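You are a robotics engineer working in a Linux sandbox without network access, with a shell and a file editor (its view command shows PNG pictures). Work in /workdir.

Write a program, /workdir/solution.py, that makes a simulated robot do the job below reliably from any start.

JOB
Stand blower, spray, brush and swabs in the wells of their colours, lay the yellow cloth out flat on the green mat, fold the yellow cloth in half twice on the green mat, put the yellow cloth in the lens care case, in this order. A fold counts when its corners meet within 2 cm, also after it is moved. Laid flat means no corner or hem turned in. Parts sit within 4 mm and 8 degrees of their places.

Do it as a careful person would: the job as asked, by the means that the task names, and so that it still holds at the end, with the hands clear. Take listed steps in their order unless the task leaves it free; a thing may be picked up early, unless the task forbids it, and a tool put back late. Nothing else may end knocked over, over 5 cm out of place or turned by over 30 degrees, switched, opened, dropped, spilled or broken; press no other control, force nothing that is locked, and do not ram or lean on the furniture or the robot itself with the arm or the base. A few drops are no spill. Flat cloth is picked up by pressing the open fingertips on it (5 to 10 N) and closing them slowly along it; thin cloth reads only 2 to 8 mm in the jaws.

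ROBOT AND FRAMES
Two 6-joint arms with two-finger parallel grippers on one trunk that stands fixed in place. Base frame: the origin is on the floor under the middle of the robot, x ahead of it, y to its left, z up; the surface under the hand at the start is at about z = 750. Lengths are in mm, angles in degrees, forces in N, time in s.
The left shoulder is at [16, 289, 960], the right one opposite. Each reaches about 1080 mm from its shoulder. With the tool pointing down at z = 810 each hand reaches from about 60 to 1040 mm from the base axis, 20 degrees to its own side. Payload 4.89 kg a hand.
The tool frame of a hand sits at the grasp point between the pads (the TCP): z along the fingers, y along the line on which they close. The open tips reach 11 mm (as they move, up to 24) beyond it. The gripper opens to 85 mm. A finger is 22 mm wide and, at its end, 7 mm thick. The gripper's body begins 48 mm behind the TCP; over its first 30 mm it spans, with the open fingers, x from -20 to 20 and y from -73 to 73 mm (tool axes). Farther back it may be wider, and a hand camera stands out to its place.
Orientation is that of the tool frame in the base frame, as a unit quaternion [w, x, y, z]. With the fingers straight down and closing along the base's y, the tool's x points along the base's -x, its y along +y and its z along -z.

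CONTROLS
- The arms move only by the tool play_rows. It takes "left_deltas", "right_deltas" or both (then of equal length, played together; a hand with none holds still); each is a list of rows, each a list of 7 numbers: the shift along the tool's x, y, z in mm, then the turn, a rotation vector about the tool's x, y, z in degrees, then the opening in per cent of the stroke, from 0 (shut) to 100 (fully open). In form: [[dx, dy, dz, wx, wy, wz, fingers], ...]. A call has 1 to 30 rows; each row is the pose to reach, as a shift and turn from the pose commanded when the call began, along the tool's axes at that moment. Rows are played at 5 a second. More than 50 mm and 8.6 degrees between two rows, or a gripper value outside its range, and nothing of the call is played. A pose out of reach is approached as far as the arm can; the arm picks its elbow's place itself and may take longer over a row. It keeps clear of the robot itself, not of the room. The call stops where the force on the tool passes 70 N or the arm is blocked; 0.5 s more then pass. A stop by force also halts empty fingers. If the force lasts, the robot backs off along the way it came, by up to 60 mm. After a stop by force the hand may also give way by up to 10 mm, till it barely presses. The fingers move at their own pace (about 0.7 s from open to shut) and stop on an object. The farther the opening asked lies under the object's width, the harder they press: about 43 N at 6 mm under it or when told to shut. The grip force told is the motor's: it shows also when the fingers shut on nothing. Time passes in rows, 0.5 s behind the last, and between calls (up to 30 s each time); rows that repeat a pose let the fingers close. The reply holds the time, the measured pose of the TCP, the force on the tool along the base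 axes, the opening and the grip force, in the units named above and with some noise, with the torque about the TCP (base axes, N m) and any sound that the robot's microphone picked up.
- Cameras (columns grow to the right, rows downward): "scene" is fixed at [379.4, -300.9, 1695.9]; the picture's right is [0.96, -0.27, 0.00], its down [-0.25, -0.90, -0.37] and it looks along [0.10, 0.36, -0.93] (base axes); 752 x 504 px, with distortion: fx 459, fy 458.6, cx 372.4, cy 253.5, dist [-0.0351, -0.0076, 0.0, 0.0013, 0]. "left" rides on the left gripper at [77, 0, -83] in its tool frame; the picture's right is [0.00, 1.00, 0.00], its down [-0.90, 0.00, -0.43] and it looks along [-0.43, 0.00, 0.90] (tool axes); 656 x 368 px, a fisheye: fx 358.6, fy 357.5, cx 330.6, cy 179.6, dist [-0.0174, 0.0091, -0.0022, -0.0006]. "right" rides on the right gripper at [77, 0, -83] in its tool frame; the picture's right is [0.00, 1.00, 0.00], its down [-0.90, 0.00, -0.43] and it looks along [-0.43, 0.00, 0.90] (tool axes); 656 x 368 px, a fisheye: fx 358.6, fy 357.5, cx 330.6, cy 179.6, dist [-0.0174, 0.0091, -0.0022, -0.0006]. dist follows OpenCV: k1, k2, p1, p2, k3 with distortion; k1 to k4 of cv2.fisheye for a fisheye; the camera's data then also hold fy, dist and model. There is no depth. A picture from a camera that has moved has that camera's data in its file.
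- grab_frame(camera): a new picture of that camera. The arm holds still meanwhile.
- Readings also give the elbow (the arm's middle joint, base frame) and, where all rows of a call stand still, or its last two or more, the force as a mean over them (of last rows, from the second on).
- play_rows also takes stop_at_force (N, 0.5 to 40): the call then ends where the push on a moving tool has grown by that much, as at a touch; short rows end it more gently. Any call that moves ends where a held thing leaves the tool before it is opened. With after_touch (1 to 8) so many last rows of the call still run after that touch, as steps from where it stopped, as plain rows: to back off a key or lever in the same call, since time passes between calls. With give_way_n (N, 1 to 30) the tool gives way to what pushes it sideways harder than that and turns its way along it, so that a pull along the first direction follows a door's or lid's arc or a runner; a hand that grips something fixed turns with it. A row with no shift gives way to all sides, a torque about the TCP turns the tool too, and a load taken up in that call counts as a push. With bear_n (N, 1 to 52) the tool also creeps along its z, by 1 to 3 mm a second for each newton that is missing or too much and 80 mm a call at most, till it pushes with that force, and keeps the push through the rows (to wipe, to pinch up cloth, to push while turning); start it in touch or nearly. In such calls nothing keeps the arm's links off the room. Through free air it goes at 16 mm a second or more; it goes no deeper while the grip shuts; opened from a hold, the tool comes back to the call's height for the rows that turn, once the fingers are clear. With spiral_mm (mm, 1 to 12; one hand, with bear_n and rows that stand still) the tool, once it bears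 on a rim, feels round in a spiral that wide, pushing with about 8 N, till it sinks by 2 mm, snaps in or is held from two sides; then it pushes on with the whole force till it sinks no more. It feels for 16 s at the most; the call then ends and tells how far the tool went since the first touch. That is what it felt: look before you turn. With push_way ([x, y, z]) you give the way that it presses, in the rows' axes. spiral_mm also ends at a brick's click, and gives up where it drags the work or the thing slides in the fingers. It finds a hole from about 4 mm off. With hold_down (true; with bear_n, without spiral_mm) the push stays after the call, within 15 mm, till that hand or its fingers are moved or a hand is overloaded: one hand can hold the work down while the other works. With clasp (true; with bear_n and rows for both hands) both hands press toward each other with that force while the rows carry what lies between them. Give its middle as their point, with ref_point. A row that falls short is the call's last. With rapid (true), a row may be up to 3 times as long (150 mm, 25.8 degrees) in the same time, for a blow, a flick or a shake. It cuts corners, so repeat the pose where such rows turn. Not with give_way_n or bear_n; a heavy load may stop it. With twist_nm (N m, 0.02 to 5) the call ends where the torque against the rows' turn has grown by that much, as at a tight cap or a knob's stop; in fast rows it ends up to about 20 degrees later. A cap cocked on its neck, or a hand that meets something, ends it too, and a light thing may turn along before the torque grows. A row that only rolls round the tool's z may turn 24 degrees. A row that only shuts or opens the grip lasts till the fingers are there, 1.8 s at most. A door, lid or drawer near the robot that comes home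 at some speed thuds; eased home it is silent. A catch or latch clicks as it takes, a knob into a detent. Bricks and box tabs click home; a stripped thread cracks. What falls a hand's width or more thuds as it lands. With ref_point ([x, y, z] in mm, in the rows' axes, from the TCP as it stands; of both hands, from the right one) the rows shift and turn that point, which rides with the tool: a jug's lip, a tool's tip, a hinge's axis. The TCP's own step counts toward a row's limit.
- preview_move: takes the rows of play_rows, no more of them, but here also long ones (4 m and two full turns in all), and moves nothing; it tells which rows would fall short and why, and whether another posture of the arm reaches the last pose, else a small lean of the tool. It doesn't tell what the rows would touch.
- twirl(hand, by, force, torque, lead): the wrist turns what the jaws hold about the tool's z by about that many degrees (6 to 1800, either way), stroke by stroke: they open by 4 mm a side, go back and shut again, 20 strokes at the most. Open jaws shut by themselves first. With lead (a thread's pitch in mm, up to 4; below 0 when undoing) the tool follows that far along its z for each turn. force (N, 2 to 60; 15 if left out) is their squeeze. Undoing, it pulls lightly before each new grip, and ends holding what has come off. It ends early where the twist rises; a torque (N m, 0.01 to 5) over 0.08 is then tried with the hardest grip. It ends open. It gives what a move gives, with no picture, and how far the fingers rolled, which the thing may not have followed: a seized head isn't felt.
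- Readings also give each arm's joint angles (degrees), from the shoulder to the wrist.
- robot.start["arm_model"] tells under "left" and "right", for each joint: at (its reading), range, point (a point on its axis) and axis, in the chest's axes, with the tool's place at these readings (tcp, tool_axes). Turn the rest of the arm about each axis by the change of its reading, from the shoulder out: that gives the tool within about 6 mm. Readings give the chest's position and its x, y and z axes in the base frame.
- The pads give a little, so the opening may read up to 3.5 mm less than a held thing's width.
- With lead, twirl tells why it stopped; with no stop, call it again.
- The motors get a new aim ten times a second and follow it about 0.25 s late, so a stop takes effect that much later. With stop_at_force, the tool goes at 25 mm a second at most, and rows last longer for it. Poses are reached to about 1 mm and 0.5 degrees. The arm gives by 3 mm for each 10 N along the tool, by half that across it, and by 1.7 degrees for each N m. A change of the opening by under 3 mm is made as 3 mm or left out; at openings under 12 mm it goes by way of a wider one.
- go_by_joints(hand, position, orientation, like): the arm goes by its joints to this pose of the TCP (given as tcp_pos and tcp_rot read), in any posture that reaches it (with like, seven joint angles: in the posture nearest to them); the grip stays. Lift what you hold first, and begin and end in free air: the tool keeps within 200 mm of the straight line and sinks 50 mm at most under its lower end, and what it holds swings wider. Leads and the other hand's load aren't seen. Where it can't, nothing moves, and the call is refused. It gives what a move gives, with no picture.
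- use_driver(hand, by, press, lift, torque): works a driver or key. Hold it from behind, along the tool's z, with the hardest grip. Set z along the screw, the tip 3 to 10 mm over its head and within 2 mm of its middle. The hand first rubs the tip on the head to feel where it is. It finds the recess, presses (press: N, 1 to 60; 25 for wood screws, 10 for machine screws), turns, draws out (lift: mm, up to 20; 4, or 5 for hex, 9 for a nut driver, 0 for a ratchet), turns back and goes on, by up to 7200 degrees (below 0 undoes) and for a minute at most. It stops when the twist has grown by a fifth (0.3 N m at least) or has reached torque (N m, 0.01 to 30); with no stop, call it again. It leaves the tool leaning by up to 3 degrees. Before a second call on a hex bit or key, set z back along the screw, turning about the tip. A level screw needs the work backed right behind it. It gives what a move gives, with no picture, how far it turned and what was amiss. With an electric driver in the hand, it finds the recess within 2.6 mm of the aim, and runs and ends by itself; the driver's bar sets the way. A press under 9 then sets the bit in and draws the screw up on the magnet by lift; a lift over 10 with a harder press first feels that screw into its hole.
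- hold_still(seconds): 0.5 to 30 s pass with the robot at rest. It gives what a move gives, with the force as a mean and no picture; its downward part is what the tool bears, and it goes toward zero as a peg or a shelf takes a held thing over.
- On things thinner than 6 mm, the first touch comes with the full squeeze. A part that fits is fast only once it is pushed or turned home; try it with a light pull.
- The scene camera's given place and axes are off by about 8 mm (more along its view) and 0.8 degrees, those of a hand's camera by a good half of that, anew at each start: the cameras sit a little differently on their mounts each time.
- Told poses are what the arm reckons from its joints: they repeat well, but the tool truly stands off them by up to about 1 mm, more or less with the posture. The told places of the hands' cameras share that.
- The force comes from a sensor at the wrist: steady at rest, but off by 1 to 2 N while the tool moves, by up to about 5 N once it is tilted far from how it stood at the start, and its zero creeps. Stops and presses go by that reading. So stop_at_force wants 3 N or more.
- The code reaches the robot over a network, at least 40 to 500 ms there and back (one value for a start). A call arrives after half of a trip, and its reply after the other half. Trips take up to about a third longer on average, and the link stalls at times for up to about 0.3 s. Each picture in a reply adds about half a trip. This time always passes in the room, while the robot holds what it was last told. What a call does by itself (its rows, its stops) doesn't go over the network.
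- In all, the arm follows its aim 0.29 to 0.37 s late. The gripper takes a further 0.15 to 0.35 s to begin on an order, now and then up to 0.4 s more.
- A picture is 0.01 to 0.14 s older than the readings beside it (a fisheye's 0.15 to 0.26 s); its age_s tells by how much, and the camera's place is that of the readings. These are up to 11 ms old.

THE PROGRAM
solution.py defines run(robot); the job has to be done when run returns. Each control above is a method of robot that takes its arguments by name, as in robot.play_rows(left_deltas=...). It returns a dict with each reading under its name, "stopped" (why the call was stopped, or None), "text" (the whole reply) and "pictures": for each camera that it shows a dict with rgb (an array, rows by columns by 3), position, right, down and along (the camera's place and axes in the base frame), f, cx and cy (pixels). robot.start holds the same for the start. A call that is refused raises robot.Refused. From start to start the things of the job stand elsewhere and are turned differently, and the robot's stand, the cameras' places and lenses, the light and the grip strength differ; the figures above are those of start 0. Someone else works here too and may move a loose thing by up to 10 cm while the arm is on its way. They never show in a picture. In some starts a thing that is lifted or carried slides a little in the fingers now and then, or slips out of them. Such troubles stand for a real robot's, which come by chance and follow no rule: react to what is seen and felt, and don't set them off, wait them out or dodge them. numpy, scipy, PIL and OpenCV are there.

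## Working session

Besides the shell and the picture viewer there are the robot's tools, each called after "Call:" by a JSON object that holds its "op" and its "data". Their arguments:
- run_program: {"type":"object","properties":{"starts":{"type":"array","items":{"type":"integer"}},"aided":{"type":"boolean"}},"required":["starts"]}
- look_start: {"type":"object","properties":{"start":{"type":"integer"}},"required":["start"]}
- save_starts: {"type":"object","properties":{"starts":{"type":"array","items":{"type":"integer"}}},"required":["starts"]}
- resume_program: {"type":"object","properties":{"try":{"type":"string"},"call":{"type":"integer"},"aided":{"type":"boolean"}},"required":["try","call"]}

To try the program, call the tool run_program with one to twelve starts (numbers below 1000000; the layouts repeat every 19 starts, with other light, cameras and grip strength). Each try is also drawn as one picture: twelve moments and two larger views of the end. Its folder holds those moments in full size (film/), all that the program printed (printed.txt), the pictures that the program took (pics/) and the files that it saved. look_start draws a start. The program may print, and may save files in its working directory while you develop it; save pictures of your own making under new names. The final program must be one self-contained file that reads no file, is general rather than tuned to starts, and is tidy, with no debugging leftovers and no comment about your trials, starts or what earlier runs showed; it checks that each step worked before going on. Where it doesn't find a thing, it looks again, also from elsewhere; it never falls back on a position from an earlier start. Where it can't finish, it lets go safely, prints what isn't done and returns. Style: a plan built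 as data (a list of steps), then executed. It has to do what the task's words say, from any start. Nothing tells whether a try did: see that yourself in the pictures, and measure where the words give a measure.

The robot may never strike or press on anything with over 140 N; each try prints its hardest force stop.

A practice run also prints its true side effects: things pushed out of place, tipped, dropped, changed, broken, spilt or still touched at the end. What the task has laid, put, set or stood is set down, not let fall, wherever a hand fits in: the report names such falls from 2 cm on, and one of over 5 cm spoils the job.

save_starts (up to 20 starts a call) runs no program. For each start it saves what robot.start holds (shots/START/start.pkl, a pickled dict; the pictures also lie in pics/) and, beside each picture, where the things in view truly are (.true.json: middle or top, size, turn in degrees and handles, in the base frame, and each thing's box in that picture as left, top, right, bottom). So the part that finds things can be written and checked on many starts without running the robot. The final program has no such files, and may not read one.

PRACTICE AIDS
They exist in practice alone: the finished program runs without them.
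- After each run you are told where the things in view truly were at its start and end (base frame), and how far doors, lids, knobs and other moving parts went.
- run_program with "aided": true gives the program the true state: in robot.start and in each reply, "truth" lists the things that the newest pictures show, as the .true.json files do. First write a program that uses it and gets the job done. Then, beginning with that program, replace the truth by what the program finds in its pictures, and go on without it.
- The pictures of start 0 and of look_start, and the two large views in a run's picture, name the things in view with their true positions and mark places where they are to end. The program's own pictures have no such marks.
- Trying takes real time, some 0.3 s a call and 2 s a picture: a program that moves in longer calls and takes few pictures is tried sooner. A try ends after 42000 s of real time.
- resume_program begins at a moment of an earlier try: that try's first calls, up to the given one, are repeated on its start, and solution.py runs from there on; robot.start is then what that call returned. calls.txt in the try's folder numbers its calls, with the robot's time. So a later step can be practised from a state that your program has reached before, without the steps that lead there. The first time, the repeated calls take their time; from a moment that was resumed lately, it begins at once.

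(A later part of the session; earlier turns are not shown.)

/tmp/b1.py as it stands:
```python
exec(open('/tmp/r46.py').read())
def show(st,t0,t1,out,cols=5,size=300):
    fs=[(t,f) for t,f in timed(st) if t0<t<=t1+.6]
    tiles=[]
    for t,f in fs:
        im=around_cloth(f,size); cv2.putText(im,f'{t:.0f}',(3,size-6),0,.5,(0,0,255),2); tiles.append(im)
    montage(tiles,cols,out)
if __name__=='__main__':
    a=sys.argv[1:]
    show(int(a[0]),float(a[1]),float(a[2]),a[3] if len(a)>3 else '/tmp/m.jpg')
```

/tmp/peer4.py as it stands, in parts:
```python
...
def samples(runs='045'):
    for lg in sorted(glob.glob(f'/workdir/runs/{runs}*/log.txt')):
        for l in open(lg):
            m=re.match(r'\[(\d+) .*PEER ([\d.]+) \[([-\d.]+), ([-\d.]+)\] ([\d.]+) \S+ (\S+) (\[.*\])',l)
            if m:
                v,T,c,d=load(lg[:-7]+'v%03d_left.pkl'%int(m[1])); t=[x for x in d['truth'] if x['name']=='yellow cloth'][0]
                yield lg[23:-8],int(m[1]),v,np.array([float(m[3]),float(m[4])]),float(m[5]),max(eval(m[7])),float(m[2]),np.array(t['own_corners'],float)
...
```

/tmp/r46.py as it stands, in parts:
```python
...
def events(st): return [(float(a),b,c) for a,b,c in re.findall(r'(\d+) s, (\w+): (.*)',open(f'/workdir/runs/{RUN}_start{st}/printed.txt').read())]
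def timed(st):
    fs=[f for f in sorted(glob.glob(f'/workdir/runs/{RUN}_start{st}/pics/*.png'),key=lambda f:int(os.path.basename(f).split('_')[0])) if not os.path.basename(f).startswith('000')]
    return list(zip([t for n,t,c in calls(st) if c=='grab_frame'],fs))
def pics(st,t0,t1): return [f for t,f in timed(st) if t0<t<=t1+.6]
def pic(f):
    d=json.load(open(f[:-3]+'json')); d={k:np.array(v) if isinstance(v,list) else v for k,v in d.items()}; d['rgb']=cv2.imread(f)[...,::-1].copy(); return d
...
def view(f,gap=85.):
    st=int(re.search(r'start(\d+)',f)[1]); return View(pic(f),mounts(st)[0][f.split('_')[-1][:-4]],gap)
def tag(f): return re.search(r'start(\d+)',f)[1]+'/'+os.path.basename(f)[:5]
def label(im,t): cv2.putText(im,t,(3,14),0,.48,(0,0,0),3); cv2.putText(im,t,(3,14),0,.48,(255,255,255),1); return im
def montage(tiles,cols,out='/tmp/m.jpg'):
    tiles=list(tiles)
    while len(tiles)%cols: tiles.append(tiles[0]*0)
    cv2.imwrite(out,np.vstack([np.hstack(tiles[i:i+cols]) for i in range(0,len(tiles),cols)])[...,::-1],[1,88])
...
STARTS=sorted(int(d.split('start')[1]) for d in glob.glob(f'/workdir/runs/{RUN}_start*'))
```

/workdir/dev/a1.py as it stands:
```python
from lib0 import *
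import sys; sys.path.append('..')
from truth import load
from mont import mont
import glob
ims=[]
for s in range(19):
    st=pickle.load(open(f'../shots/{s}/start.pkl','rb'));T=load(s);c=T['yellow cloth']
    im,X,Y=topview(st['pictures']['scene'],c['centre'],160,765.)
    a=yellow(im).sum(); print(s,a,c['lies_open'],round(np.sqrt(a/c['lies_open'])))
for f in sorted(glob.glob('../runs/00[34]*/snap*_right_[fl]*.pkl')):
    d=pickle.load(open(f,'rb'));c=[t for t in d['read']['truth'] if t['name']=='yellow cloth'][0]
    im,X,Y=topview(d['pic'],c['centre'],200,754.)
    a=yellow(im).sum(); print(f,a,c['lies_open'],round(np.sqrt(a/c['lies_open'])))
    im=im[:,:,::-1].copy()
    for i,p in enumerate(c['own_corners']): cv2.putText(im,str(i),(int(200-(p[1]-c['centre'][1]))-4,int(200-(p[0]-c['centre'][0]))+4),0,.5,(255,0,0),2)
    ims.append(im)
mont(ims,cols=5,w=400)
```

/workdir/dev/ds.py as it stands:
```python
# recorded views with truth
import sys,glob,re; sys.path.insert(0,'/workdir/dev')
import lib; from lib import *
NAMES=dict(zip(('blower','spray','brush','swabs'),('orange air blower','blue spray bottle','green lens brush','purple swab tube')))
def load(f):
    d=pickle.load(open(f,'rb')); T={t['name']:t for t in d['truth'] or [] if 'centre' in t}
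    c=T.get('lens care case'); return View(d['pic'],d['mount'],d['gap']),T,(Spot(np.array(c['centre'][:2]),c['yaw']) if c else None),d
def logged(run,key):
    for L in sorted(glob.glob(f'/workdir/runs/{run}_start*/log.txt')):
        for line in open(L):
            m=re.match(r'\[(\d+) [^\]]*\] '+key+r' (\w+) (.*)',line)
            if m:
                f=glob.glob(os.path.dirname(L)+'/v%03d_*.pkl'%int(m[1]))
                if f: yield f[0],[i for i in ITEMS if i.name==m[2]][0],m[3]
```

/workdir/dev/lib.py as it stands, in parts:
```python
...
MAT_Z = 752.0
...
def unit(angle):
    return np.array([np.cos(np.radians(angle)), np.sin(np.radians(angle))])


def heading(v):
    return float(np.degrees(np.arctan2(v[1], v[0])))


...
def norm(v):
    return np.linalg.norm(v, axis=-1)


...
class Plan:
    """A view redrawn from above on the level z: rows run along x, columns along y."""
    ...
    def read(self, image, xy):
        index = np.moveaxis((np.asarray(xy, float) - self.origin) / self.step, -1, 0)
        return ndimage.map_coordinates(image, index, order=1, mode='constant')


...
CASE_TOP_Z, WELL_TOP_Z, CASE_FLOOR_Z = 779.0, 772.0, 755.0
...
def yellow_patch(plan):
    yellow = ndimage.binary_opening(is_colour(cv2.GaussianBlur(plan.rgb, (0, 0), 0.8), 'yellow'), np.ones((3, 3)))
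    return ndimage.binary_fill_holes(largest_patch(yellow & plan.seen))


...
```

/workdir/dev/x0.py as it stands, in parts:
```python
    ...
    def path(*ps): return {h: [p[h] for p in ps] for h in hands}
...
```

View /tmp/m.jpg

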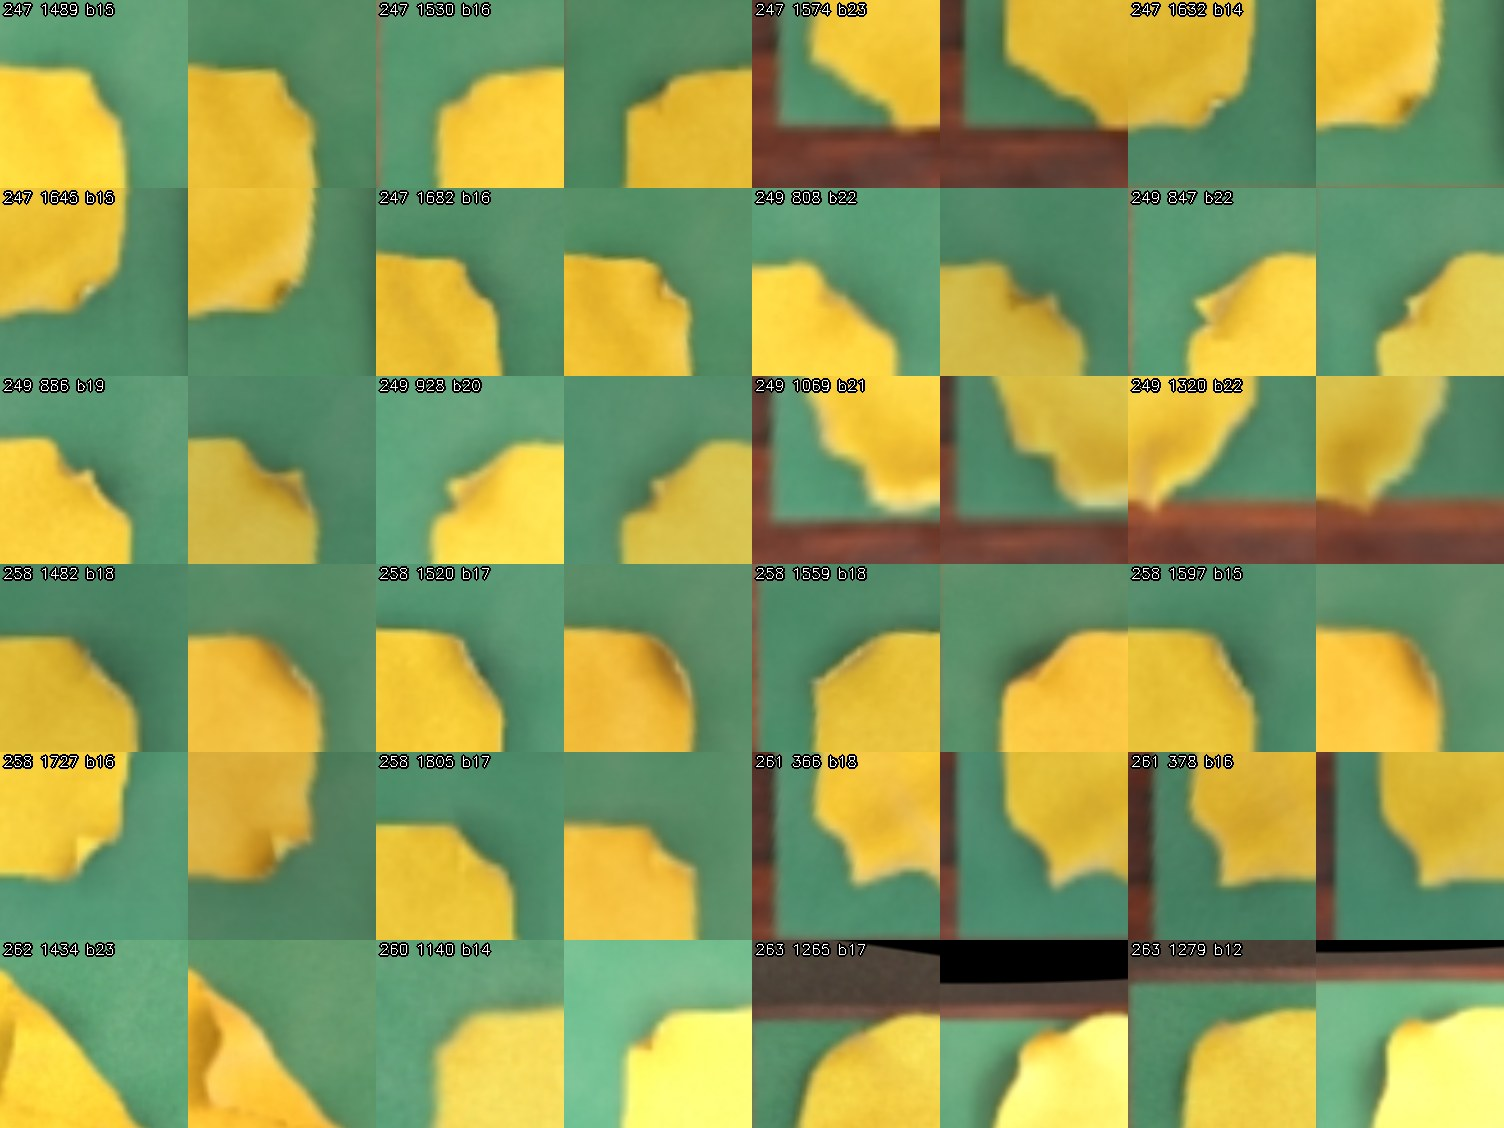

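```bash
cd /workdir/dev; ls -d src_*; grep -n "def stretch" -A16 src_045pre/50_cloth.py; grep -n "def fold_again" -A40 src_045pre/50_cloth.py; grep -n "def dab" -A22 -h src_036/50_cloth.py | head -40; cd ../runs; grep -c "STRETCH" 04[2-5]_start*/log.txt | grep -v ":0"; grep -h "TAUT2" 045_start*/log.txt 044_start*/log.txt | cut -c1-100; sed -n 1,75p /workdir/dev/src/40_items.py
```

```text
src_022
src_023
src_024
src_025
src_036
src_038
src_041
src_042
src_043
src_043pre
src_044
src_045pre
src_046
504:def stretch(rig, strip):
505-    """Presses on both ends of the strip and draws them apart, which takes the pleats out of it."""
506-    along, half = unit(strip.angle + 90), strip.size[1] / 2
507-    touch_down(rig, facing(strip.middle + along * (half - 33), strip.middle - along * (half - 33), 64.0, 20), 7)
508-    stroke = at(along * (CLOTH_SIDE / 2 - half + 10), 0)
509-    rig.move({hand: [rig.changed(hand, pos=rig.aim[hand].pos + OUTWARD[hand] * stroke)] for hand in HANDS}, step=3, hold=1, bear_n=7)
510-    rig.move({hand: [rig.changed(hand, 45)] for hand in HANDS}, step=20)
511-
512-
513-def draw_taut(rig):
514-    """Brings the pinched crease level and stretches it."""
515-    fold, hem = (tip_of(rig.aim[hand]) for hand in HANDS)
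516-    across = unit(heading(fold - hem))
517-
518-    def holding(span):
519-        return {hand: with_tips_at(rig.changed(hand, lean=across * lean), at(fold[:2] - across * back, MAT_Z + 70))
520-                for hand, lean, back in (('left', -25, 0), ('right', 25, span))}
529:def fold_again(bench):
530-    """Drapes the strip from the middles of its fold and of its hems."""
531-    rig = bench.rig
532-    for inset in HEM_INSETS:
533-        strip = bench.cloth
534-        if not is_strip(strip):
535-            raise Spoiled
536-        fold, hem = crease_ends(strip)
537-        across = unit(heading(fold - hem))
538-        grips = facing(fold - across * 15, hem + across * 16, 40.0, 25)
539-        note('ENDS', fold, hem, inset)
540-        if still_there(bench, grips):
541-            taken = take_crease(rig, grips, hem, across, inset)
542-            spy(rig, 'right'); ct('hem pinched'); note('TAKEN', taken, [rig.width(h) for h in HANDS])
543-            if taken:
544-                break
545-            release(rig, HANDS, 40)
546-            strip = see_cloth(bench, strip.middle)
547-            if not is_strip(strip, 45):
548-                raise Spoiled
549-            stretch(rig, strip)
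550-        see_cloth(bench, strip.middle)
551-    else:
552-        raise Spoiled
553-    draw_taut(rig)
554-    middle = bench.on_mat(-25, HOME_Y)
555-    packet = drape(bench, 0, middle, 17, 25)
556-    bench.own_corners = [middle - turned([CLOTH_SIDE / 4] * 2, bench.mat.angle)]
557-    note('GAPS fold2', gaps(ct('fold2')), packet.size, packet.area / packet.size.prod())
558-    if not is_packet(packet, bench.leeway):
559-        raise Spoiled
560-
561-
562-# ---------------------------------------------------------------- packing
563-
564-# Balls round the gripper and its camera, in the tool's axes: x, y, z, radius.
565-HAND_BALLS = np.array([(0, 25, -10, 14), (0, -25, -10, 14), (0, 48, -58, 24), (0, -48, -58, 24),
566-                       (0, 0, -105, 48), (0, 0, -165, 48), (77, 0, -92, 32)], float)
567-
568-
569-def hand_room(bench, pose):
467:def dab(bench, hand, packet, near, level):
468-    """Presses down the packet's corner by a place."""
469-    rig = bench.rig
470-    tip = min((corner_of(packet, x, y) for x in (-1, 1) for y in (-1, 1)), key=lambda xy: norm(xy - near))
471-    place = tip + unit(heading(packet.middle - tip)) * 13
472-    yaw = max(rig.yaws(hand, place, packet.angle, 90), key=lambda yaw: min(hand_clearance(bench, place, yaw), 30))
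473-    touch_down(rig, {hand: Pose(at(place, CLEAR_Z), yaw, 0.0)}, 4, level + 12)
474-    note('DAB', rig.pos(hand), rig.force(hand))
475-    rig.go(hand, rig.changed(hand, 50), step=20)
476-
477-
478-# ---------------------------------------------------------------- packing
479-
480-# Balls round the gripper and its camera, in the tool's axes: x, y, z, radius.
481-HAND_BALLS = np.array([(0, 25, -10, 14), (0, -25, -10, 14), (0, 48, -58, 24), (0, -48, -58, 24),
482-                       (0, 0, -105, 48), (0, 0, -165, 48), (77, 0, -92, 32)], float)
483-
484-
485-def hand_room(bench, pose):
486-    """The room between a hand in any pose and the things that stand about."""
487-    balls = pose.pos + rotation(pose).apply(HAND_BALLS[:, :3])
488-    return min((np.min(np.hypot(np.maximum(norm(balls[:, :2] - place) - radius, 0), np.maximum(balls[:, 2] - top, 0)) - HAND_BALLS[:, 3])
489-                for place, radius, top in obstacles(bench)), default=100.0)
[120 302.5|2141] TAUT2 88.82 91.75 [3.2, 3.2]
[140 346.3|2261] TAUT2 85.19 87.81 [3.1, 3.1]
[92 218.7|1733] TAUT2 90.72 98.14 [2.7, 3.6]
[133 293.9|2007] TAUT2 87.6 92.7 [2.9, 3.1]
[100 227.2|1639] TAUT2 92.1 94.5 [2.9, 3.1]
[98 258.3|1681] TAUT2 89.89 93.1 [2.8, 3.7]
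[110 259.4|1768] TAUT2 88.14 91.36 [2.8, 2.8]
[134 292.0|2059] TAUT2 87.64 93.15 [3.0, 3.3]
[92 237.5|1655] TAUT2 88.09 100.06 [2.8, 3.1]
[145 339.3|2541] TAUT2 89.66 91.09 [1.9, 3.4]
[162 388.6|2003] TAUT2 89.38 101.73 [2.8, 3.7]
[257 618.5|3428] TAUT2 90.2 92.85 [2.4, 3.2]
[304 747.0|3703] TAUT2 89.38 91.31 [2.9, 4.0]
[188 434.6|2333] TAUT2 87.69 94.32 [2.8, 3.2]
[229 539.0|2725] TAUT2 84.2 92.37 [2.8, 4.3]
[307 689.8|4017] TAUT2 88.49 92.41 [1.9, 3.4]
[409 923.3|6133] TAUT2 85.68 92.79 [1.9, 3.4]
[320 709.0|3776] TAUT2 87.4 90.22 [2.0, 4.0]
[422 936.6|5672] TAUT2 88.84 90.17 [2.0, 3.2]
[371 917.8|3834] TAUT2 88.92 97.41 [2.3, 3.7]
[177 388.2|2321] TAUT2 89.36 94.08 [2.5, 3.5]
[309 699.4|3889] TAUT2 90.78 91.68 [2.8, 3.1]
[228 506.7|2696] TAUT2 89.36 91.64 [5.3, 3.4]
[211 534.8|3080] TAUT2 91.11 94.63 [3.6, 3.6]
[353 886.0|5700] TAUT2 89.24 102.34 [2.7, 3.1]


# ---------------------------------------------------------------- the work place

CLEAR_Z = 905.0     # a hand's grasp point at this height passes over everything on the table
ITEM_TRIES = 8
TIME_LIMIT = 1900.0


class Bench:
    """The robot and what is known of the things before it."""

    def __init__(self, robot):
        self.rig = Rig(robot)
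        self.mat = None
        self.case = None
        self.case_home = None
        self.case_drift = np.zeros(3)   # how far the case was shifted and turned as the items went in
        self.loose = {}     # item name -> where it stands on the table
        self.stood = []     # the items in their wells
        self.heap = np.zeros((0, 2))
        self.cloth = None
        self.ridge = 0      # which hem of the cloth was held last: 1 the far one, -1 the near one
        self.own_corners = []   # where the corners of the folded cloth lie
        self.busy = None    # the hand that carries something
        self.leeway = 0.0   # by how much the folded cloth may be larger than a neat one
        self.outlooks = itertools.cycle([(0, 280), (-110, 400), (110, 170)])

    def now(self):
        return self.rig.readings['time_s']

    def mind_time(self):
        if self.now() > TIME_LIMIT:
            raise Trouble('it takes too long')

    def on_mat(self, x, y):
        return self.mat.middle + turned([x, y], self.mat.angle)

    def idle_gap(self, hand):
        return self.rig.aim[hand].gap if hand == self.busy else OPEN

    def rest_pose(self, hand):
        return Pose(np.array([340.0, OUTWARD[hand] * 520, 1030.0]), 0.0, self.idle_gap(hand))

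    def park(self, *hands):
        rig = self.rig
        away = [hand for hand in hands if norm(rig.aim[hand].pos - self.rest_pose(hand).pos) > 10]
        if away:
            rig.move({hand: rig.over(hand, self.rest_pose(hand), CLEAR_Z) for hand in away})

    def within_reach(self, hand, pose):
        """A pose, drawn toward the shoulder as far as needed."""
        for _ in range(40):
            if self.rig.reaches(hand, pose):
                break
            pose = pose._replace(pos=pose.pos + at(unit(heading(self.rig.shoulder[hand] - pose.pos)), 0) * 10)
        return pose

    def look(self, hand, pose):
        pose = pose._replace(gap=self.idle_gap(hand))
        self.rig.go(hand, *self.rig.over(hand, pose, CLEAR_Z), hold=2)
        return self.rig.view(hand)

    def look_at(self, hand, xy, height, yaw=0.0):
        """A view with a place in the middle of the part of the picture that the fingers leave free."""
        return self.look(hand, self.within_reach(hand, camera_over(xy, height, yaw, 0.3 * (height - TABLE_Z))))

    def overview(self):
        """Views of the whole work place, from the scene camera and from both hands, each time from elsewhere."""
        ahead, aside = next(self.outlooks)
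        self.park(*HANDS)
        return [self.rig.view('scene'), *[self.look_at(hand, self.on_mat(ahead, OUTWARD[hand] * aside), 1150) for hand in HANDS]]


def survey(bench):
```

```bash
cd /workdir/runs; for s in 045_start229 045_start232 045_start236 045_start242; do echo == $s; awk '/TAKEN/{f=1;n=0} f&&n<9{print; n++}' $s/log.txt | grep -v TRUE | cut -c1-230; done; cd /workdir; python3 /tmp/b1.py 258 1283 1323 /tmp/m1.jpg; cat > /tmp/b10.py <<'E'
exec(open('/tmp/r46.py').read())
tiles=[]
for st,t0,t1 in ((258,1284,1323),(262,733,770),(258,706,737),(260,1269,1303),(263,748,781),(265,424,462),(265,794,830),(262,1038,1070),(260,892,930),(264,320,350),(261,530,560),(249,460,490)):
    fs=[f for t,f in timed(st) if t0+2<t<=t1+.6]
    f=fs[2]
    im=pic(f)['rgb'][60:368,150:510]; tiles.append(label(im.copy(),tag(f)))
montage(tiles,4,'/tmp/m2.jpg')
E
python3 /tmp/b10.py
```

```text
== 045_start229
[117 297.3|2082] TAKEN True [3.2, 3.2]
[118 299.6|2108] move None {} ('left', array([584.7,  36. , 841.7]), array([ 0.,  0., -1.]), 3.2) ('right', array([494.5, -26.5, 840.9]), array([-0.1,  0.1, -2.4]), 3.2)
[119 301.4|2127] move stopped in row 5 (right hand): the force on the tool changed by as much as was asked; the commanded pose now lies on the row's line, as far along as the tool got {'stop_at_force': 3} ('left', array([584.2,  3
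[120 302.5|2141] move None {} ('left', array([584.2,  35.5, 843.8]), array([-0.6, -0.9, -0.3]), 3.2) ('right', array([491.6, -27.5, 843.3]), array([-0.2, -0.2, -0.9]), 3.2)
[120 302.5|2141] TAUT2 88.82 91.75 [3.2, 3.2]
[121 302.5|2147] view right
[122 307.0|2204] move None {} ('left', array([350.1,  52.1, 909.2]), array([ 1. , -1. ,  0.8]), 3.2) ('right', array([349.7, -60.4, 908. ]), array([ 1.5,  0.3, -1. ]), 3.2)
== 045_start232
[89 213.7|1642] TAKEN True [2.7, 3.6]
[90 215.8|1684] move None {} ('left', array([536. , 135.7, 842.4]), array([-0.8, -0.2, -0.4]), 2.7) ('right', array([444.1,  72.8, 844. ]), array([ 0.9, -0.3,  0.8]), 3.6)
[91 217.8|1721] move stopped in row 7 (left hand): the force on the tool changed by as much as was asked; the commanded pose now lies on the row's line, as far along as the tool got {'stop_at_force': 3} ('left', array([536. , 135.
[92 218.7|1733] move None {} ('left', array([537.1, 135.3, 844. ]), array([-1.4, -0.3, -0.8]), 2.7) ('right', array([438.8,  68.4, 843.2]), array([ 0.9, -0.2,  1.1]), 3.6)
[92 218.7|1733] TAUT2 90.72 98.14 [2.7, 3.6]
[93 218.7|1735] view right
[94 222.7|1779] move None {} ('left', array([299.4, 155.6, 908.7]), array([ 0.1, -1. , -0.8]), 2.7) ('right', array([299. ,  37.4, 908.4]), array([0.6, 1.3, 1. ]), 3.6)
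== 045_start236
[97 222.3|1555] TAKEN True [2.9, 3.1]
[98 224.6|1595] move None {} ('left', array([535.7,  87.1, 843. ]), array([ 0. , -0.6, -1.2]), 2.9) ('right', array([443. ,  22.2, 844.7]), array([1.7, 0.6, 1.3]), 3.1)
[99 226.2|1623] move stopped in row 5 (right hand): the force on the tool changed by as much as was asked; the commanded pose now lies on the row's line, as far along as the tool got {'stop_at_force': 3} ('left', array([534.9,  86
[100 227.2|1639] move None {} ('left', array([536.2,  86.5, 843.7]), array([ 0.6, -0.5, -1. ]), 2.9) ('right', array([441.4,  20.8, 843.4]), array([ 1.1, -0.1,  1.7]), 3.1)
[100 227.2|1639] TAUT2 92.1 94.5 [2.9, 3.1]
[101 227.2|1642] view right
[102 231.3|1713] move None {} ('left', array([299.4, 103.9, 909. ]), array([ 0.2, -0.3, -0.8]), 2.9) ('right', array([298.8, -10.6, 908.3]), array([0. , 0.4, 2.3]), 3.1)
== 045_start242
[131 287.3|1999] TAKEN True [3.0, 3.3]
[132 289.4|2030] move None {} ('left', array([534.3,  32.4, 843.2]), array([-0.4,  1.4, -1.4]), 3.0) ('right', array([445.1, -29.3, 842. ]), array([-0.3,  0.7, -0.4]), 3.3)
[133 291.2|2049] move stopped in row 6 (right hand): the force on the tool changed by as much as was asked; the commanded pose now lies on the row's line, as far along as the tool got {'stop_at_force': 3} ('left', array([533.6,  3
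[134 292.0|2059] move None {} ('left', array([533.6,  32. , 843.8]), array([-0.8,  1. , -1. ]), 3.0) ('right', array([439.3, -31.8, 842.5]), array([0. , 0.6, 0.7]), 3.3)
[134 292.0|2059] TAUT2 87.64 93.15 [3.0, 3.3]
[135 292.0|2061] view right
[136 296.0|2113] move None {} ('left', array([297.6,  50.7, 909.3]), array([ 0.6,  2. , -1.4]), 3.3) ('right', array([298.3, -62.9, 908. ]), array([0.3, 0.2, 0.2]), 3.3)
```

View /tmp/m2.jpg

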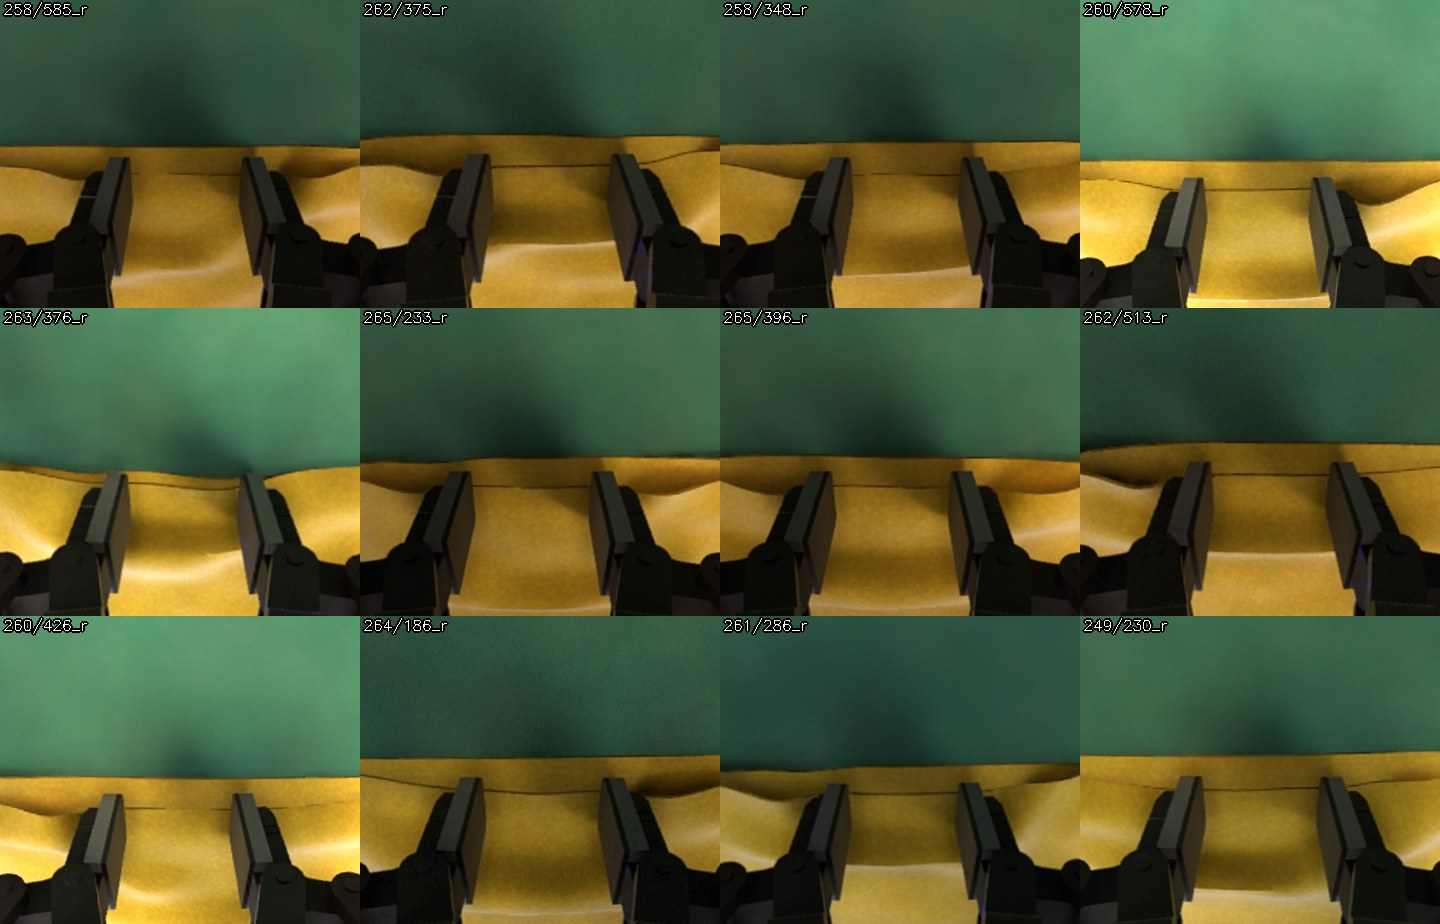

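```bash
cd /workdir/runs; for s in 04[1-4]_start*; do if grep -q "TAKEN False" $s/log.txt 2>/dev/null; then echo "== $s"; grep "TAKEN\|GAPS fold\|SETBACK\|] cloth\|CLOTH" $s/log.txt | grep -A5 "TAKEN False" | cut -c1-190; fi; done | head -70; grep -n "def note_cloth" -A4 ../dev/devhooks.py; cat /tmp/peer4.py | head -60; cat /tmp/peer5.py | head -40; cat /tmp/a1.py
```

```text
== 042_start222
[279 713.2|5076] TAKEN False 4 40.0
[293 745.2|5239] SETBACK fold the cloth in half again Spoiled() Traceback (most recent call last):
== 042_start226
[252 580.5|4498] TAKEN False 5.5 40.0
[266 609.7|4703] SETBACK fold the cloth in half again Spoiled() Traceback (most recent call last):
== 042_start227
[468 1094.4|5327] TAKEN False 7 40.1
== 044_start229
[164 403.9|2006] TAKEN False [2.7, 2.7]
[195 478.4|2334] SETBACK fold the cloth in half again Spoiled() Traceback (most recent call last):
[240 586.5|3149] GAPS fold1 [249, 250, 3, 3, 247, 249] [127.3  250.01] 34.69 0.98
[254 612.8|3363] TAKEN True [2.4, 3.2]
[268 641.5|3710] GAPS fold2 [14, 7, 3, 8, 15, 8] [131.95 129.  ] 0.96
[316 731.6|4347] SETBACK check the cloth Spoiled() Traceback (most recent call last):
--
[415 972.7|6285] TAKEN False [2.7, 2.4]
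== 044_start234
[198 475.2|2187] TAKEN False [2.4, 2.8]
[226 533.2|2653] TAKEN True [2.8, 4.3]
[240 561.2|2959] GAPS fold2 [11, 6, 5, 5, 14, 9] [131.43 129.71] 0.96
== 044_start237
[216 488.7|2434] TAKEN False [3.0, 2.3]
[229 517.9|2657] SETBACK fold the cloth in half again Spoiled() Traceback (most recent call last):
[290 657.8|3739] GAPS fold1 [243, 247, 3, 4, 244, 248] [126.74 250.27] 34.86 0.99
[304 684.9|3957] TAKEN True [1.9, 3.4]
[318 711.3|4244] GAPS fold2 [13, 14, 4, 12, 14, 14] [130.32 136.06] 0.91
[318 711.3|4244] SETBACK fold the cloth in half again Spoiled() Traceback (most recent call last):
== 044_start238
[201 453.7|2041] TAKEN False [2.0, 2.8]
[232 523.4|2347] SETBACK fold the cloth in half again Spoiled() Traceback (most recent call last):
[303 675.2|3430] GAPS fold1 [246, 249, 2, 10, 244, 247] [129.61 250.89] 34.91 0.95
[317 704.1|3720] TAKEN True [2.0, 4.0]
[331 730.4|4005] GAPS fold2 [24, 22, 10, 13, 25, 18] [137.   141.97] 0.91
[331 730.4|4005] SETBACK fold the cloth in half again Spoiled() Traceback (most recent call last):
== 044_start241
[197 450.3|2122] TAKEN False [2.0, 2.8]
[210 479.1|2288] SETBACK fold the cloth in half again Spoiled() Traceback (most recent call last):
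[292 665.3|3572] GAPS fold1 [11, 248, 241, 241, 234, 12] [126.8  251.87] 34.92 0.98
[306 694.4|3837] TAKEN True [2.8, 3.1]
[320 721.3|4126] GAPS fold2 [15, 18, 23, 14, 22, 12] [132.01 127.86] 0.96
44:def note_cloth(c):
45-    oc = ct('seen')
46-    note('outline', 'area', c.area / CLOTH_SIDE**2, c.middle, c.size, c.angle, [(k.tip.astype(int).tolist(), int(k.angle), round(float(k.rise), 1), -1 if oc is None else int(norm(oc[:, :2] - k.tip).min())) for k in c.corners])
47-def spy(rig, h):
48-    aim = rig.aim[h]; rig.view(h); rig.aim[h] = aim
import sys; sys.path.insert(0,'/workdir/dev')
from ds import *
def samples(runs='045'):
    for lg in sorted(glob.glob(f'/workdir/runs/{runs}*/log.txt')):
        for l in open(lg):
            m=re.match(r'\[(\d+) .*PEER ([\d.]+) \[([-\d.]+), ([-\d.]+)\] ([\d.]+) \S+ (\S+) (\[.*\])',l)
            if m:
                v,T,c,d=load(lg[:-7]+'v%03d_left.pkl'%int(m[1])); t=[x for x in d['truth'] if x['name']=='yellow cloth'][0]
                yield lg[23:-8],int(m[1]),v,np.array([float(m[3]),float(m[4])]),float(m[5]),max(eval(m[7])),float(m[2]),np.array(t['own_corners'],float)
if __name__=='__main__':
    tiles=[]
    for st,c,v,xy,lev,g,dep,oc in samples():
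        if not (dep>13 or g>20 or st=='229'): continue
        uv=v.project(at(xy,lev+6)[None])[0].astype(int)
        im=v.rgb.copy()
        for p in v.project(oc): cv2.circle(im,tuple(np.int32(p)),1,(255,0,0),-1)
        im=np.pad(im,((200,200),(200,200),(0,0)))[uv[1]+200-40:uv[1]+200+90,uv[0]+200-110:uv[0]+200+110]
        im=cv2.resize(im,None,fx=2.2,fy=2.2,interpolation=cv2.INTER_CUBIC); cv2.putText(im,f'{st[-3:]} c{c} G{g} d{dep:.0f} L{lev:.0f}',(3,16),0,.6,(255,255,255),2); tiles.append(im)
    while len(tiles)%3: tiles.append(tiles[0]*0)
    cv2.imwrite('/tmp/m.jpg',np.vstack([np.hstack(tiles[i:i+3]) for i in range(0,len(tiles),3)])[...,::-1])
import sys; sys.path.insert(0,'/workdir/dev'); sys.path.insert(0,'/tmp')
from ds import *
from peer4 import samples
def marks(v,corner,lev,rad):
    p=Plan(v,corner,rad+15,lev+6,0.6); m=yellow_patch(p); depth=ndimage.distance_transform_edt(m|~p.seen)*.6
    w=((depth>1.5)&m).astype(np.float32); ch=np.log(p.rgb.astype(np.float32).sum(-1)+10)
    f=lambda s: cv2.GaussianBlur(ch*w,(0,0),s/.6)/np.maximum(cv2.GaussianBlur(w,(0,0),s/.6),1e-3)
    ok=(ndimage.binary_erosion(p.seen,iterations=6)&m&(norm(p.xy-corner)<rad))
    d=(f(3)-f(0.8))*ok; d2=(f(1.5)-f(0.5))*ok
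    return [int(round(depth[d>t].max(initial=0))) for t in (.05,.08)]+[int(round(depth[d2>t].max(initial=0))) for t in (.03,.05)]
S=[]
for st,c,v,xy,lev,g,dep,oc in samples(): S.append(((g,st[-3:],lev),v,xy,lev))
for lg in sorted(glob.glob('/workdir/runs/0[34][1-9]*/log.txt')):
    if '045_' in lg: continue
    for l in open(lg):
        m=re.match(r'\[(\d+) .*PEER',l)
        if m:
            v,T,c,d=load(lg[:-7]+'v%03d_right.pkl'%int(m[1])); t=[x for x in d['truth'] if x['name']=='yellow cloth'][0]; oc=np.array(t['own_corners'],float)
            g=max(norm(a-b) for a,b in itertools.combinations(oc,2))
            S.append(((round(g),lg[14:26],752),v,oc[:,:2].min(0),MAT_Z))
res={}
for k,v,xy,lev in S: res.setdefault(k,[]).append([marks(v,xy,lev,r) for r in (45,60,80)])
for k in sorted(res): print(k,np.max(res[k],axis=0).tolist())
exec(open('/tmp/r46.py').read())
tiles=[]
for st in STARTS:
    for t,k,msg in events(st):
        if k=='setback' and 'hem lies' in msg:
            fs=pics(st,t-16,t); f=fs[-1]; im=pic(f)['rgb'][248:368,225:445]
            tiles.append(label(cv2.resize(im,(528,288),interpolation=cv2.INTER_CUBIC),tag(f)+' '+msg[:3]+' '+re.search(r'\d+',msg)[0]))
montage(tiles,3)
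```

```bash
cd /workdir; cat > /tmp/c1.py <<'E'
exec(open('/tmp/r46.py').read())
sys.path.insert(0,'/tmp')
S=[]
for st in STARTS:
    ev=events(st)
    for i,(t,k,txt) in enumerate(ev):
        tray=txt.startswith('put the cloth')
        if (tray or txt.startswith('fold the cloth in half again')) and (k=='done' or 'hem lies' in txt):
            lev=CASE_FLOOR_Z if tray else MAT_Z
            for f in pics(st,t-11,t):
                p=pic(f)
                if not f.endswith('left.png'): continue
                h=p['position'][2]-lev
                if h>275: continue
                back=min(((135,115),(165,90),(195,65),(225,40),(255,20)),key=lambda q:abs(q[0]-h))[1]
                v=view(f); yaw=heading(np.array(p['along']))
                xy=p['position'][:2]+unit(yaw)*back
                S.append(((-1,f'{st} {t:.0f} '+(txt.split(':')[1][1:14] if ':' in txt else 'ok'),lev),v,xy,lev))
from ds import load
from peer4 import samples
for st,c,v,xy,lev,g,dep,oc in samples(): S.append(((g,st[-3:],lev),v,xy,lev))
for lg in sorted(glob.glob('/workdir/runs/0[34][1-9]*/log.txt')):
    if '045_' in lg: continue
    for l in open(lg):
        m=re.match(r'\[(\d+) .*PEER',l)
        if m:
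            v,T,c,d=load(lg[:-7]+'v%03d_right.pkl'%int(m[1])); t=[x for x in d['truth'] if x['name']=='yellow cloth'][0]; oc=np.array(t['own_corners'],float)
            g=max(norm(a-b) for a,b in itertools.combinations(oc,2))
            S.append(((round(g),lg[14:26],752),v,oc[:,:2].min(0),MAT_Z))
out=[]
for k,v,xy,lev in S:
    p=Plan(v,xy,95,lev+6,0.6); m=yellow_patch(p); out.append((k,p.rgb,m,p.seen,p.xy-xy))
pickle.dump(out,open('/tmp/c1.pkl','wb')); print(len(out))
E
python3 /tmp/c1.py; cat > /tmp/c2.py <<'E'
import sys; sys.path.insert(0,'/workdir/dev')
from lib import *
res={}
for k,rgb,m,seen,xy in pickle.load(open('/tmp/c1.pkl','rb')):
    depth=ndimage.distance_transform_edt(m|~seen)*.6
    light,w=np.log(rgb.sum(-1)+10.),1.*(m&(depth>1.5))
    f=lambda s: cv2.GaussianBlur(light*w,(0,0),s)/np.maximum(cv2.GaussianBlur(w,(0,0),s),1e-3)
    ok=ndimage.binary_erosion(seen,iterations=6)&m
    d=(f(5)-f(1.33))*ok
    res.setdefault(k,[]).append([[int(round(depth[(d>t)&(norm(xy)<r)].max(initial=0))) for t in (.05,.08,.12)] for r in (32,45,60,80)])
for k in sorted(res): print(str(k).ljust(42),len(res[k]),np.max(res[k],axis=0).tolist())
E
python3 /tmp/c2.py
```

```text
120
(-1, '247 1082 ok', 752.0)                 2 [[16, 16, 15], [16, 16, 15], [16, 16, 15], [16, 16, 15]]
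(-1, '247 601 ok', 752.0)                  2 [[15, 15, 15], [15, 15, 15], [15, 15, 15], [15, 15, 15]]
(-1, '249 526 ok', 752.0)                  2 [[13, 13, 12], [13, 13, 12], [13, 13, 12], [13, 13, 12]]
(-1, '249 582 a hem lies 18', 755.0)       2 [[18, 17, 17], [18, 17, 17], [18, 17, 17], [18, 17, 17]]
(-1, '251 1040 a hem lies 20', 752.0)      1 [[17, 17, 17], [20, 20, 19], [20, 20, 19], [20, 20, 19]]
(-1, '251 1384 ok', 752.0)                 2 [[12, 12, 12], [16, 16, 15], [16, 16, 16], [16, 16, 16]]
(-1, '251 1439 a hem lies 18', 755.0)      1 [[15, 15, 15], [18, 17, 17], [18, 17, 17], [18, 17, 17]]
(-1, '251 1806 ok', 752.0)                 2 [[11, 11, 11], [11, 11, 11], [11, 11, 11], [11, 11, 11]]
(-1, '251 1866 ok', 755.0)                 2 [[15, 14, 14], [15, 14, 14], [15, 14, 14], [15, 14, 14]]
(-1, '251 487 a hem lies 29', 752.0)       1 [[21, 20, 19], [29, 20, 19], [29, 20, 19], [29, 20, 19]]
(-1, '251 757 a hem lies 20', 752.0)       1 [[20, 20, 20], [20, 20, 20], [20, 20, 20], [20, 20, 20]]
(-1, '254 646 ok', 752.0)                  2 [[11, 11, 11], [11, 11, 11], [11, 11, 11], [11, 11, 11]]
(-1, '254 703 ok', 755.0)                  2 [[17, 17, 16], [17, 17, 16], [17, 17, 16], [17, 17, 16]]
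(-1, '255 668 ok', 752.0)                  2 [[10, 10, 9], [10, 10, 9], [10, 10, 9], [10, 10, 9]]
(-1, '255 743 ok', 755.0)                  2 [[14, 13, 13], [14, 13, 13], [14, 13, 13], [14, 13, 13]]
(-1, '258 424 a hem lies 18', 752.0)       2 [[15, 15, 15], [16, 16, 15], [18, 18, 18], [18, 18, 18]]
(-1, '260 601 ok', 752.0)                  2 [[11, 11, 10], [12, 11, 11], [12, 11, 11], [12, 11, 11]]
(-1, '260 655 a hem lies 30', 755.0)       1 [[13, 12, 12], [29, 28, 17], [30, 28, 17], [30, 28, 17]]
(-1, '260 963 a hem lies 25', 752.0)       2 [[25, 25, 13], [26, 25, 14], [26, 25, 24], [26, 25, 24]]
(-1, '261 595 ok', 752.0)                  2 [[13, 13, 12], [13, 13, 12], [13, 13, 12], [13, 13, 12]]
(-1, '261 651 ok', 755.0)                  2 [[12, 12, 11], [12, 12, 11], [12, 12, 11], [12, 12, 11]]
(-1, '262 1594 ok', 752.0)                 2 [[11, 11, 11], [11, 11, 11], [11, 11, 11], [11, 11, 11]]
(-1, '262 1646 ok', 755.0)                 2 [[13, 12, 12], [14, 14, 14], [14, 14, 14], [14, 14, 14]]
(-1, '262 388 ok', 752.0)                  2 [[13, 12, 12], [13, 12, 12], [13, 12, 12], [13, 12, 12]]
(-1, '263 1107 a hem lies 22', 752.0)      1 [[23, 23, 22], [23, 23, 22], [23, 23, 22], [23, 23, 22]]
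(-1, '263 1433 a hem lies 18', 752.0)      2 [[10, 10, 10], [18, 10, 10], [18, 10, 10], [18, 10, 10]]
(-1, '263 485 a hem lies 39', 752.0)       2 [[17, 17, 17], [28, 19, 17], [39, 39, 17], [39, 39, 17]]
(-1, '264 381 ok', 752.0)                  2 [[14, 14, 13], [14, 14, 14], [14, 14, 14], [14, 14, 14]]
(-1, '264 438 ok', 755.0)                  2 [[12, 12, 12], [12, 12, 12], [12, 12, 12], [12, 12, 12]]
(9, '239', 755.0)                          2 [[12, 12, 12], [12, 12, 12], [12, 12, 12], [12, 12, 12]]
(11, '230', 752.0)                         2 [[10, 10, 9], [11, 10, 10], [11, 10, 10], [11, 10, 10]]
(12, '229', 752.0)                         2 [[16, 16, 16], [16, 16, 16], [16, 16, 16], [16, 16, 16]]
(13, '239', 752.0)                         2 [[13, 13, 10], [14, 14, 14], [14, 14, 14], [14, 14, 14]]
(13, '243', 752.0)                         2 [[9, 9, 9], [9, 9, 9], [9, 9, 9], [9, 9, 9]]
(14, '235', 752.0)                         2 [[10, 10, 10], [10, 10, 10], [10, 10, 10], [10, 10, 10]]
(14, '241', 755.0)                         2 [[16, 16, 15], [16, 16, 15], [16, 16, 15], [16, 16, 15]]
(14, '242', 752.0)                         2 [[11, 10, 10], [11, 10, 10], [11, 10, 10], [11, 10, 10]]
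(15, '041_start173', 752)                  2 [[11, 11, 11], [11, 11, 11], [11, 11, 11], [11, 11, 11]]
(15, '041_start181', 752)                  2 [[11, 11, 11], [11, 11, 11], [11, 11, 11], [11, 11, 11]]
(15, '041_start184', 752)                  2 [[14, 13, 10], [14, 13, 10], [14, 13, 10], [14, 13, 10]]
(15, '236', 755.0)                         2 [[9, 9, 9], [9, 9, 9], [9, 9, 9], [9, 9, 9]]
(15, '241', 752.0)                         2 [[13, 12, 12], [13, 12, 12], [13, 12, 12], [13, 12, 12]]
(15, '243', 755.0)                         2 [[12, 11, 11], [12, 11, 11], [12, 11, 11], [12, 11, 11]]
(16, '038_start195', 752)                  2 [[13, 12, 12], [13, 12, 12], [13, 12, 12], [13, 12, 12]]
(16, '232', 752.0)                         2 [[6, 6, 6], [6, 6, 6], [6, 6, 6], [6, 6, 6]]
(16, '232', 755.0)                         2 [[9, 9, 9], [9, 9, 9], [9, 9, 9], [9, 9, 9]]
(16, '235', 755.0)                         2 [[14, 13, 13], [14, 13, 13], [14, 13, 13], [14, 13, 13]]
(17, '038_start196', 752)                  2 [[6, 6, 6], [8, 7, 7], [9, 9, 8], [9, 9, 8]]
(17, '038_start200', 752)                  2 [[11, 11, 11], [11, 11, 11], [11, 11, 11], [11, 11, 11]]
(17, '236', 752.0)                         2 [[10, 10, 10], [10, 10, 10], [10, 10, 10], [10, 10, 10]]
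(17, '242', 755.0)                         2 [[17, 16, 16], [17, 16, 16], [18, 18, 17], [18, 18, 17]]
(17, '244', 752.0)                         2 [[18, 17, 13], [18, 17, 13], [18, 17, 13], [18, 17, 13]]
(19, '230', 755.0)                         2 [[19, 18, 16], [19, 18, 17], [19, 18, 17], [19, 18, 17]]
(22, '038_start201', 752)                  2 [[21, 21, 21], [21, 21, 21], [21, 21, 21], [21, 21, 21]]
(26, '038_start193', 752)                  2 [[22, 22, 22], [24, 23, 23], [24, 23, 23], [24, 23, 23]]
(30, '038_start191', 752)                  2 [[18, 18, 18], [19, 19, 18], [19, 19, 18], [23, 23, 23]]
(30, '041_start172', 752)                  2 [[18, 18, 18], [20, 20, 19], [37, 21, 21], [51, 21, 21]]
(34, '038_start199', 752)                  2 [[18, 18, 18], [25, 25, 25], [25, 25, 25], [25, 25, 25]]
(37, '038_start206', 752)                  2 [[16, 16, 16], [18, 17, 17], [18, 17, 17], [18, 17, 17]]
(39, '038_start190', 752)                  2 [[23, 23, 23], [23, 23, 23], [23, 23, 23], [23, 23, 23]]
(61, '229', 755.0)                         2 [[12, 12, 12], [15, 15, 15], [35, 35, 34], [43, 43, 42]]
(76, '041_start178', 752)                  2 [[0, 0, 0], [8, 8, 8], [9, 9, 9], [9, 9, 9]]
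(118, '038_start204', 752)                 2 [[0, 0, 0], [0, 0, 0], [2, 2, 1], [12, 4, 3]]
```

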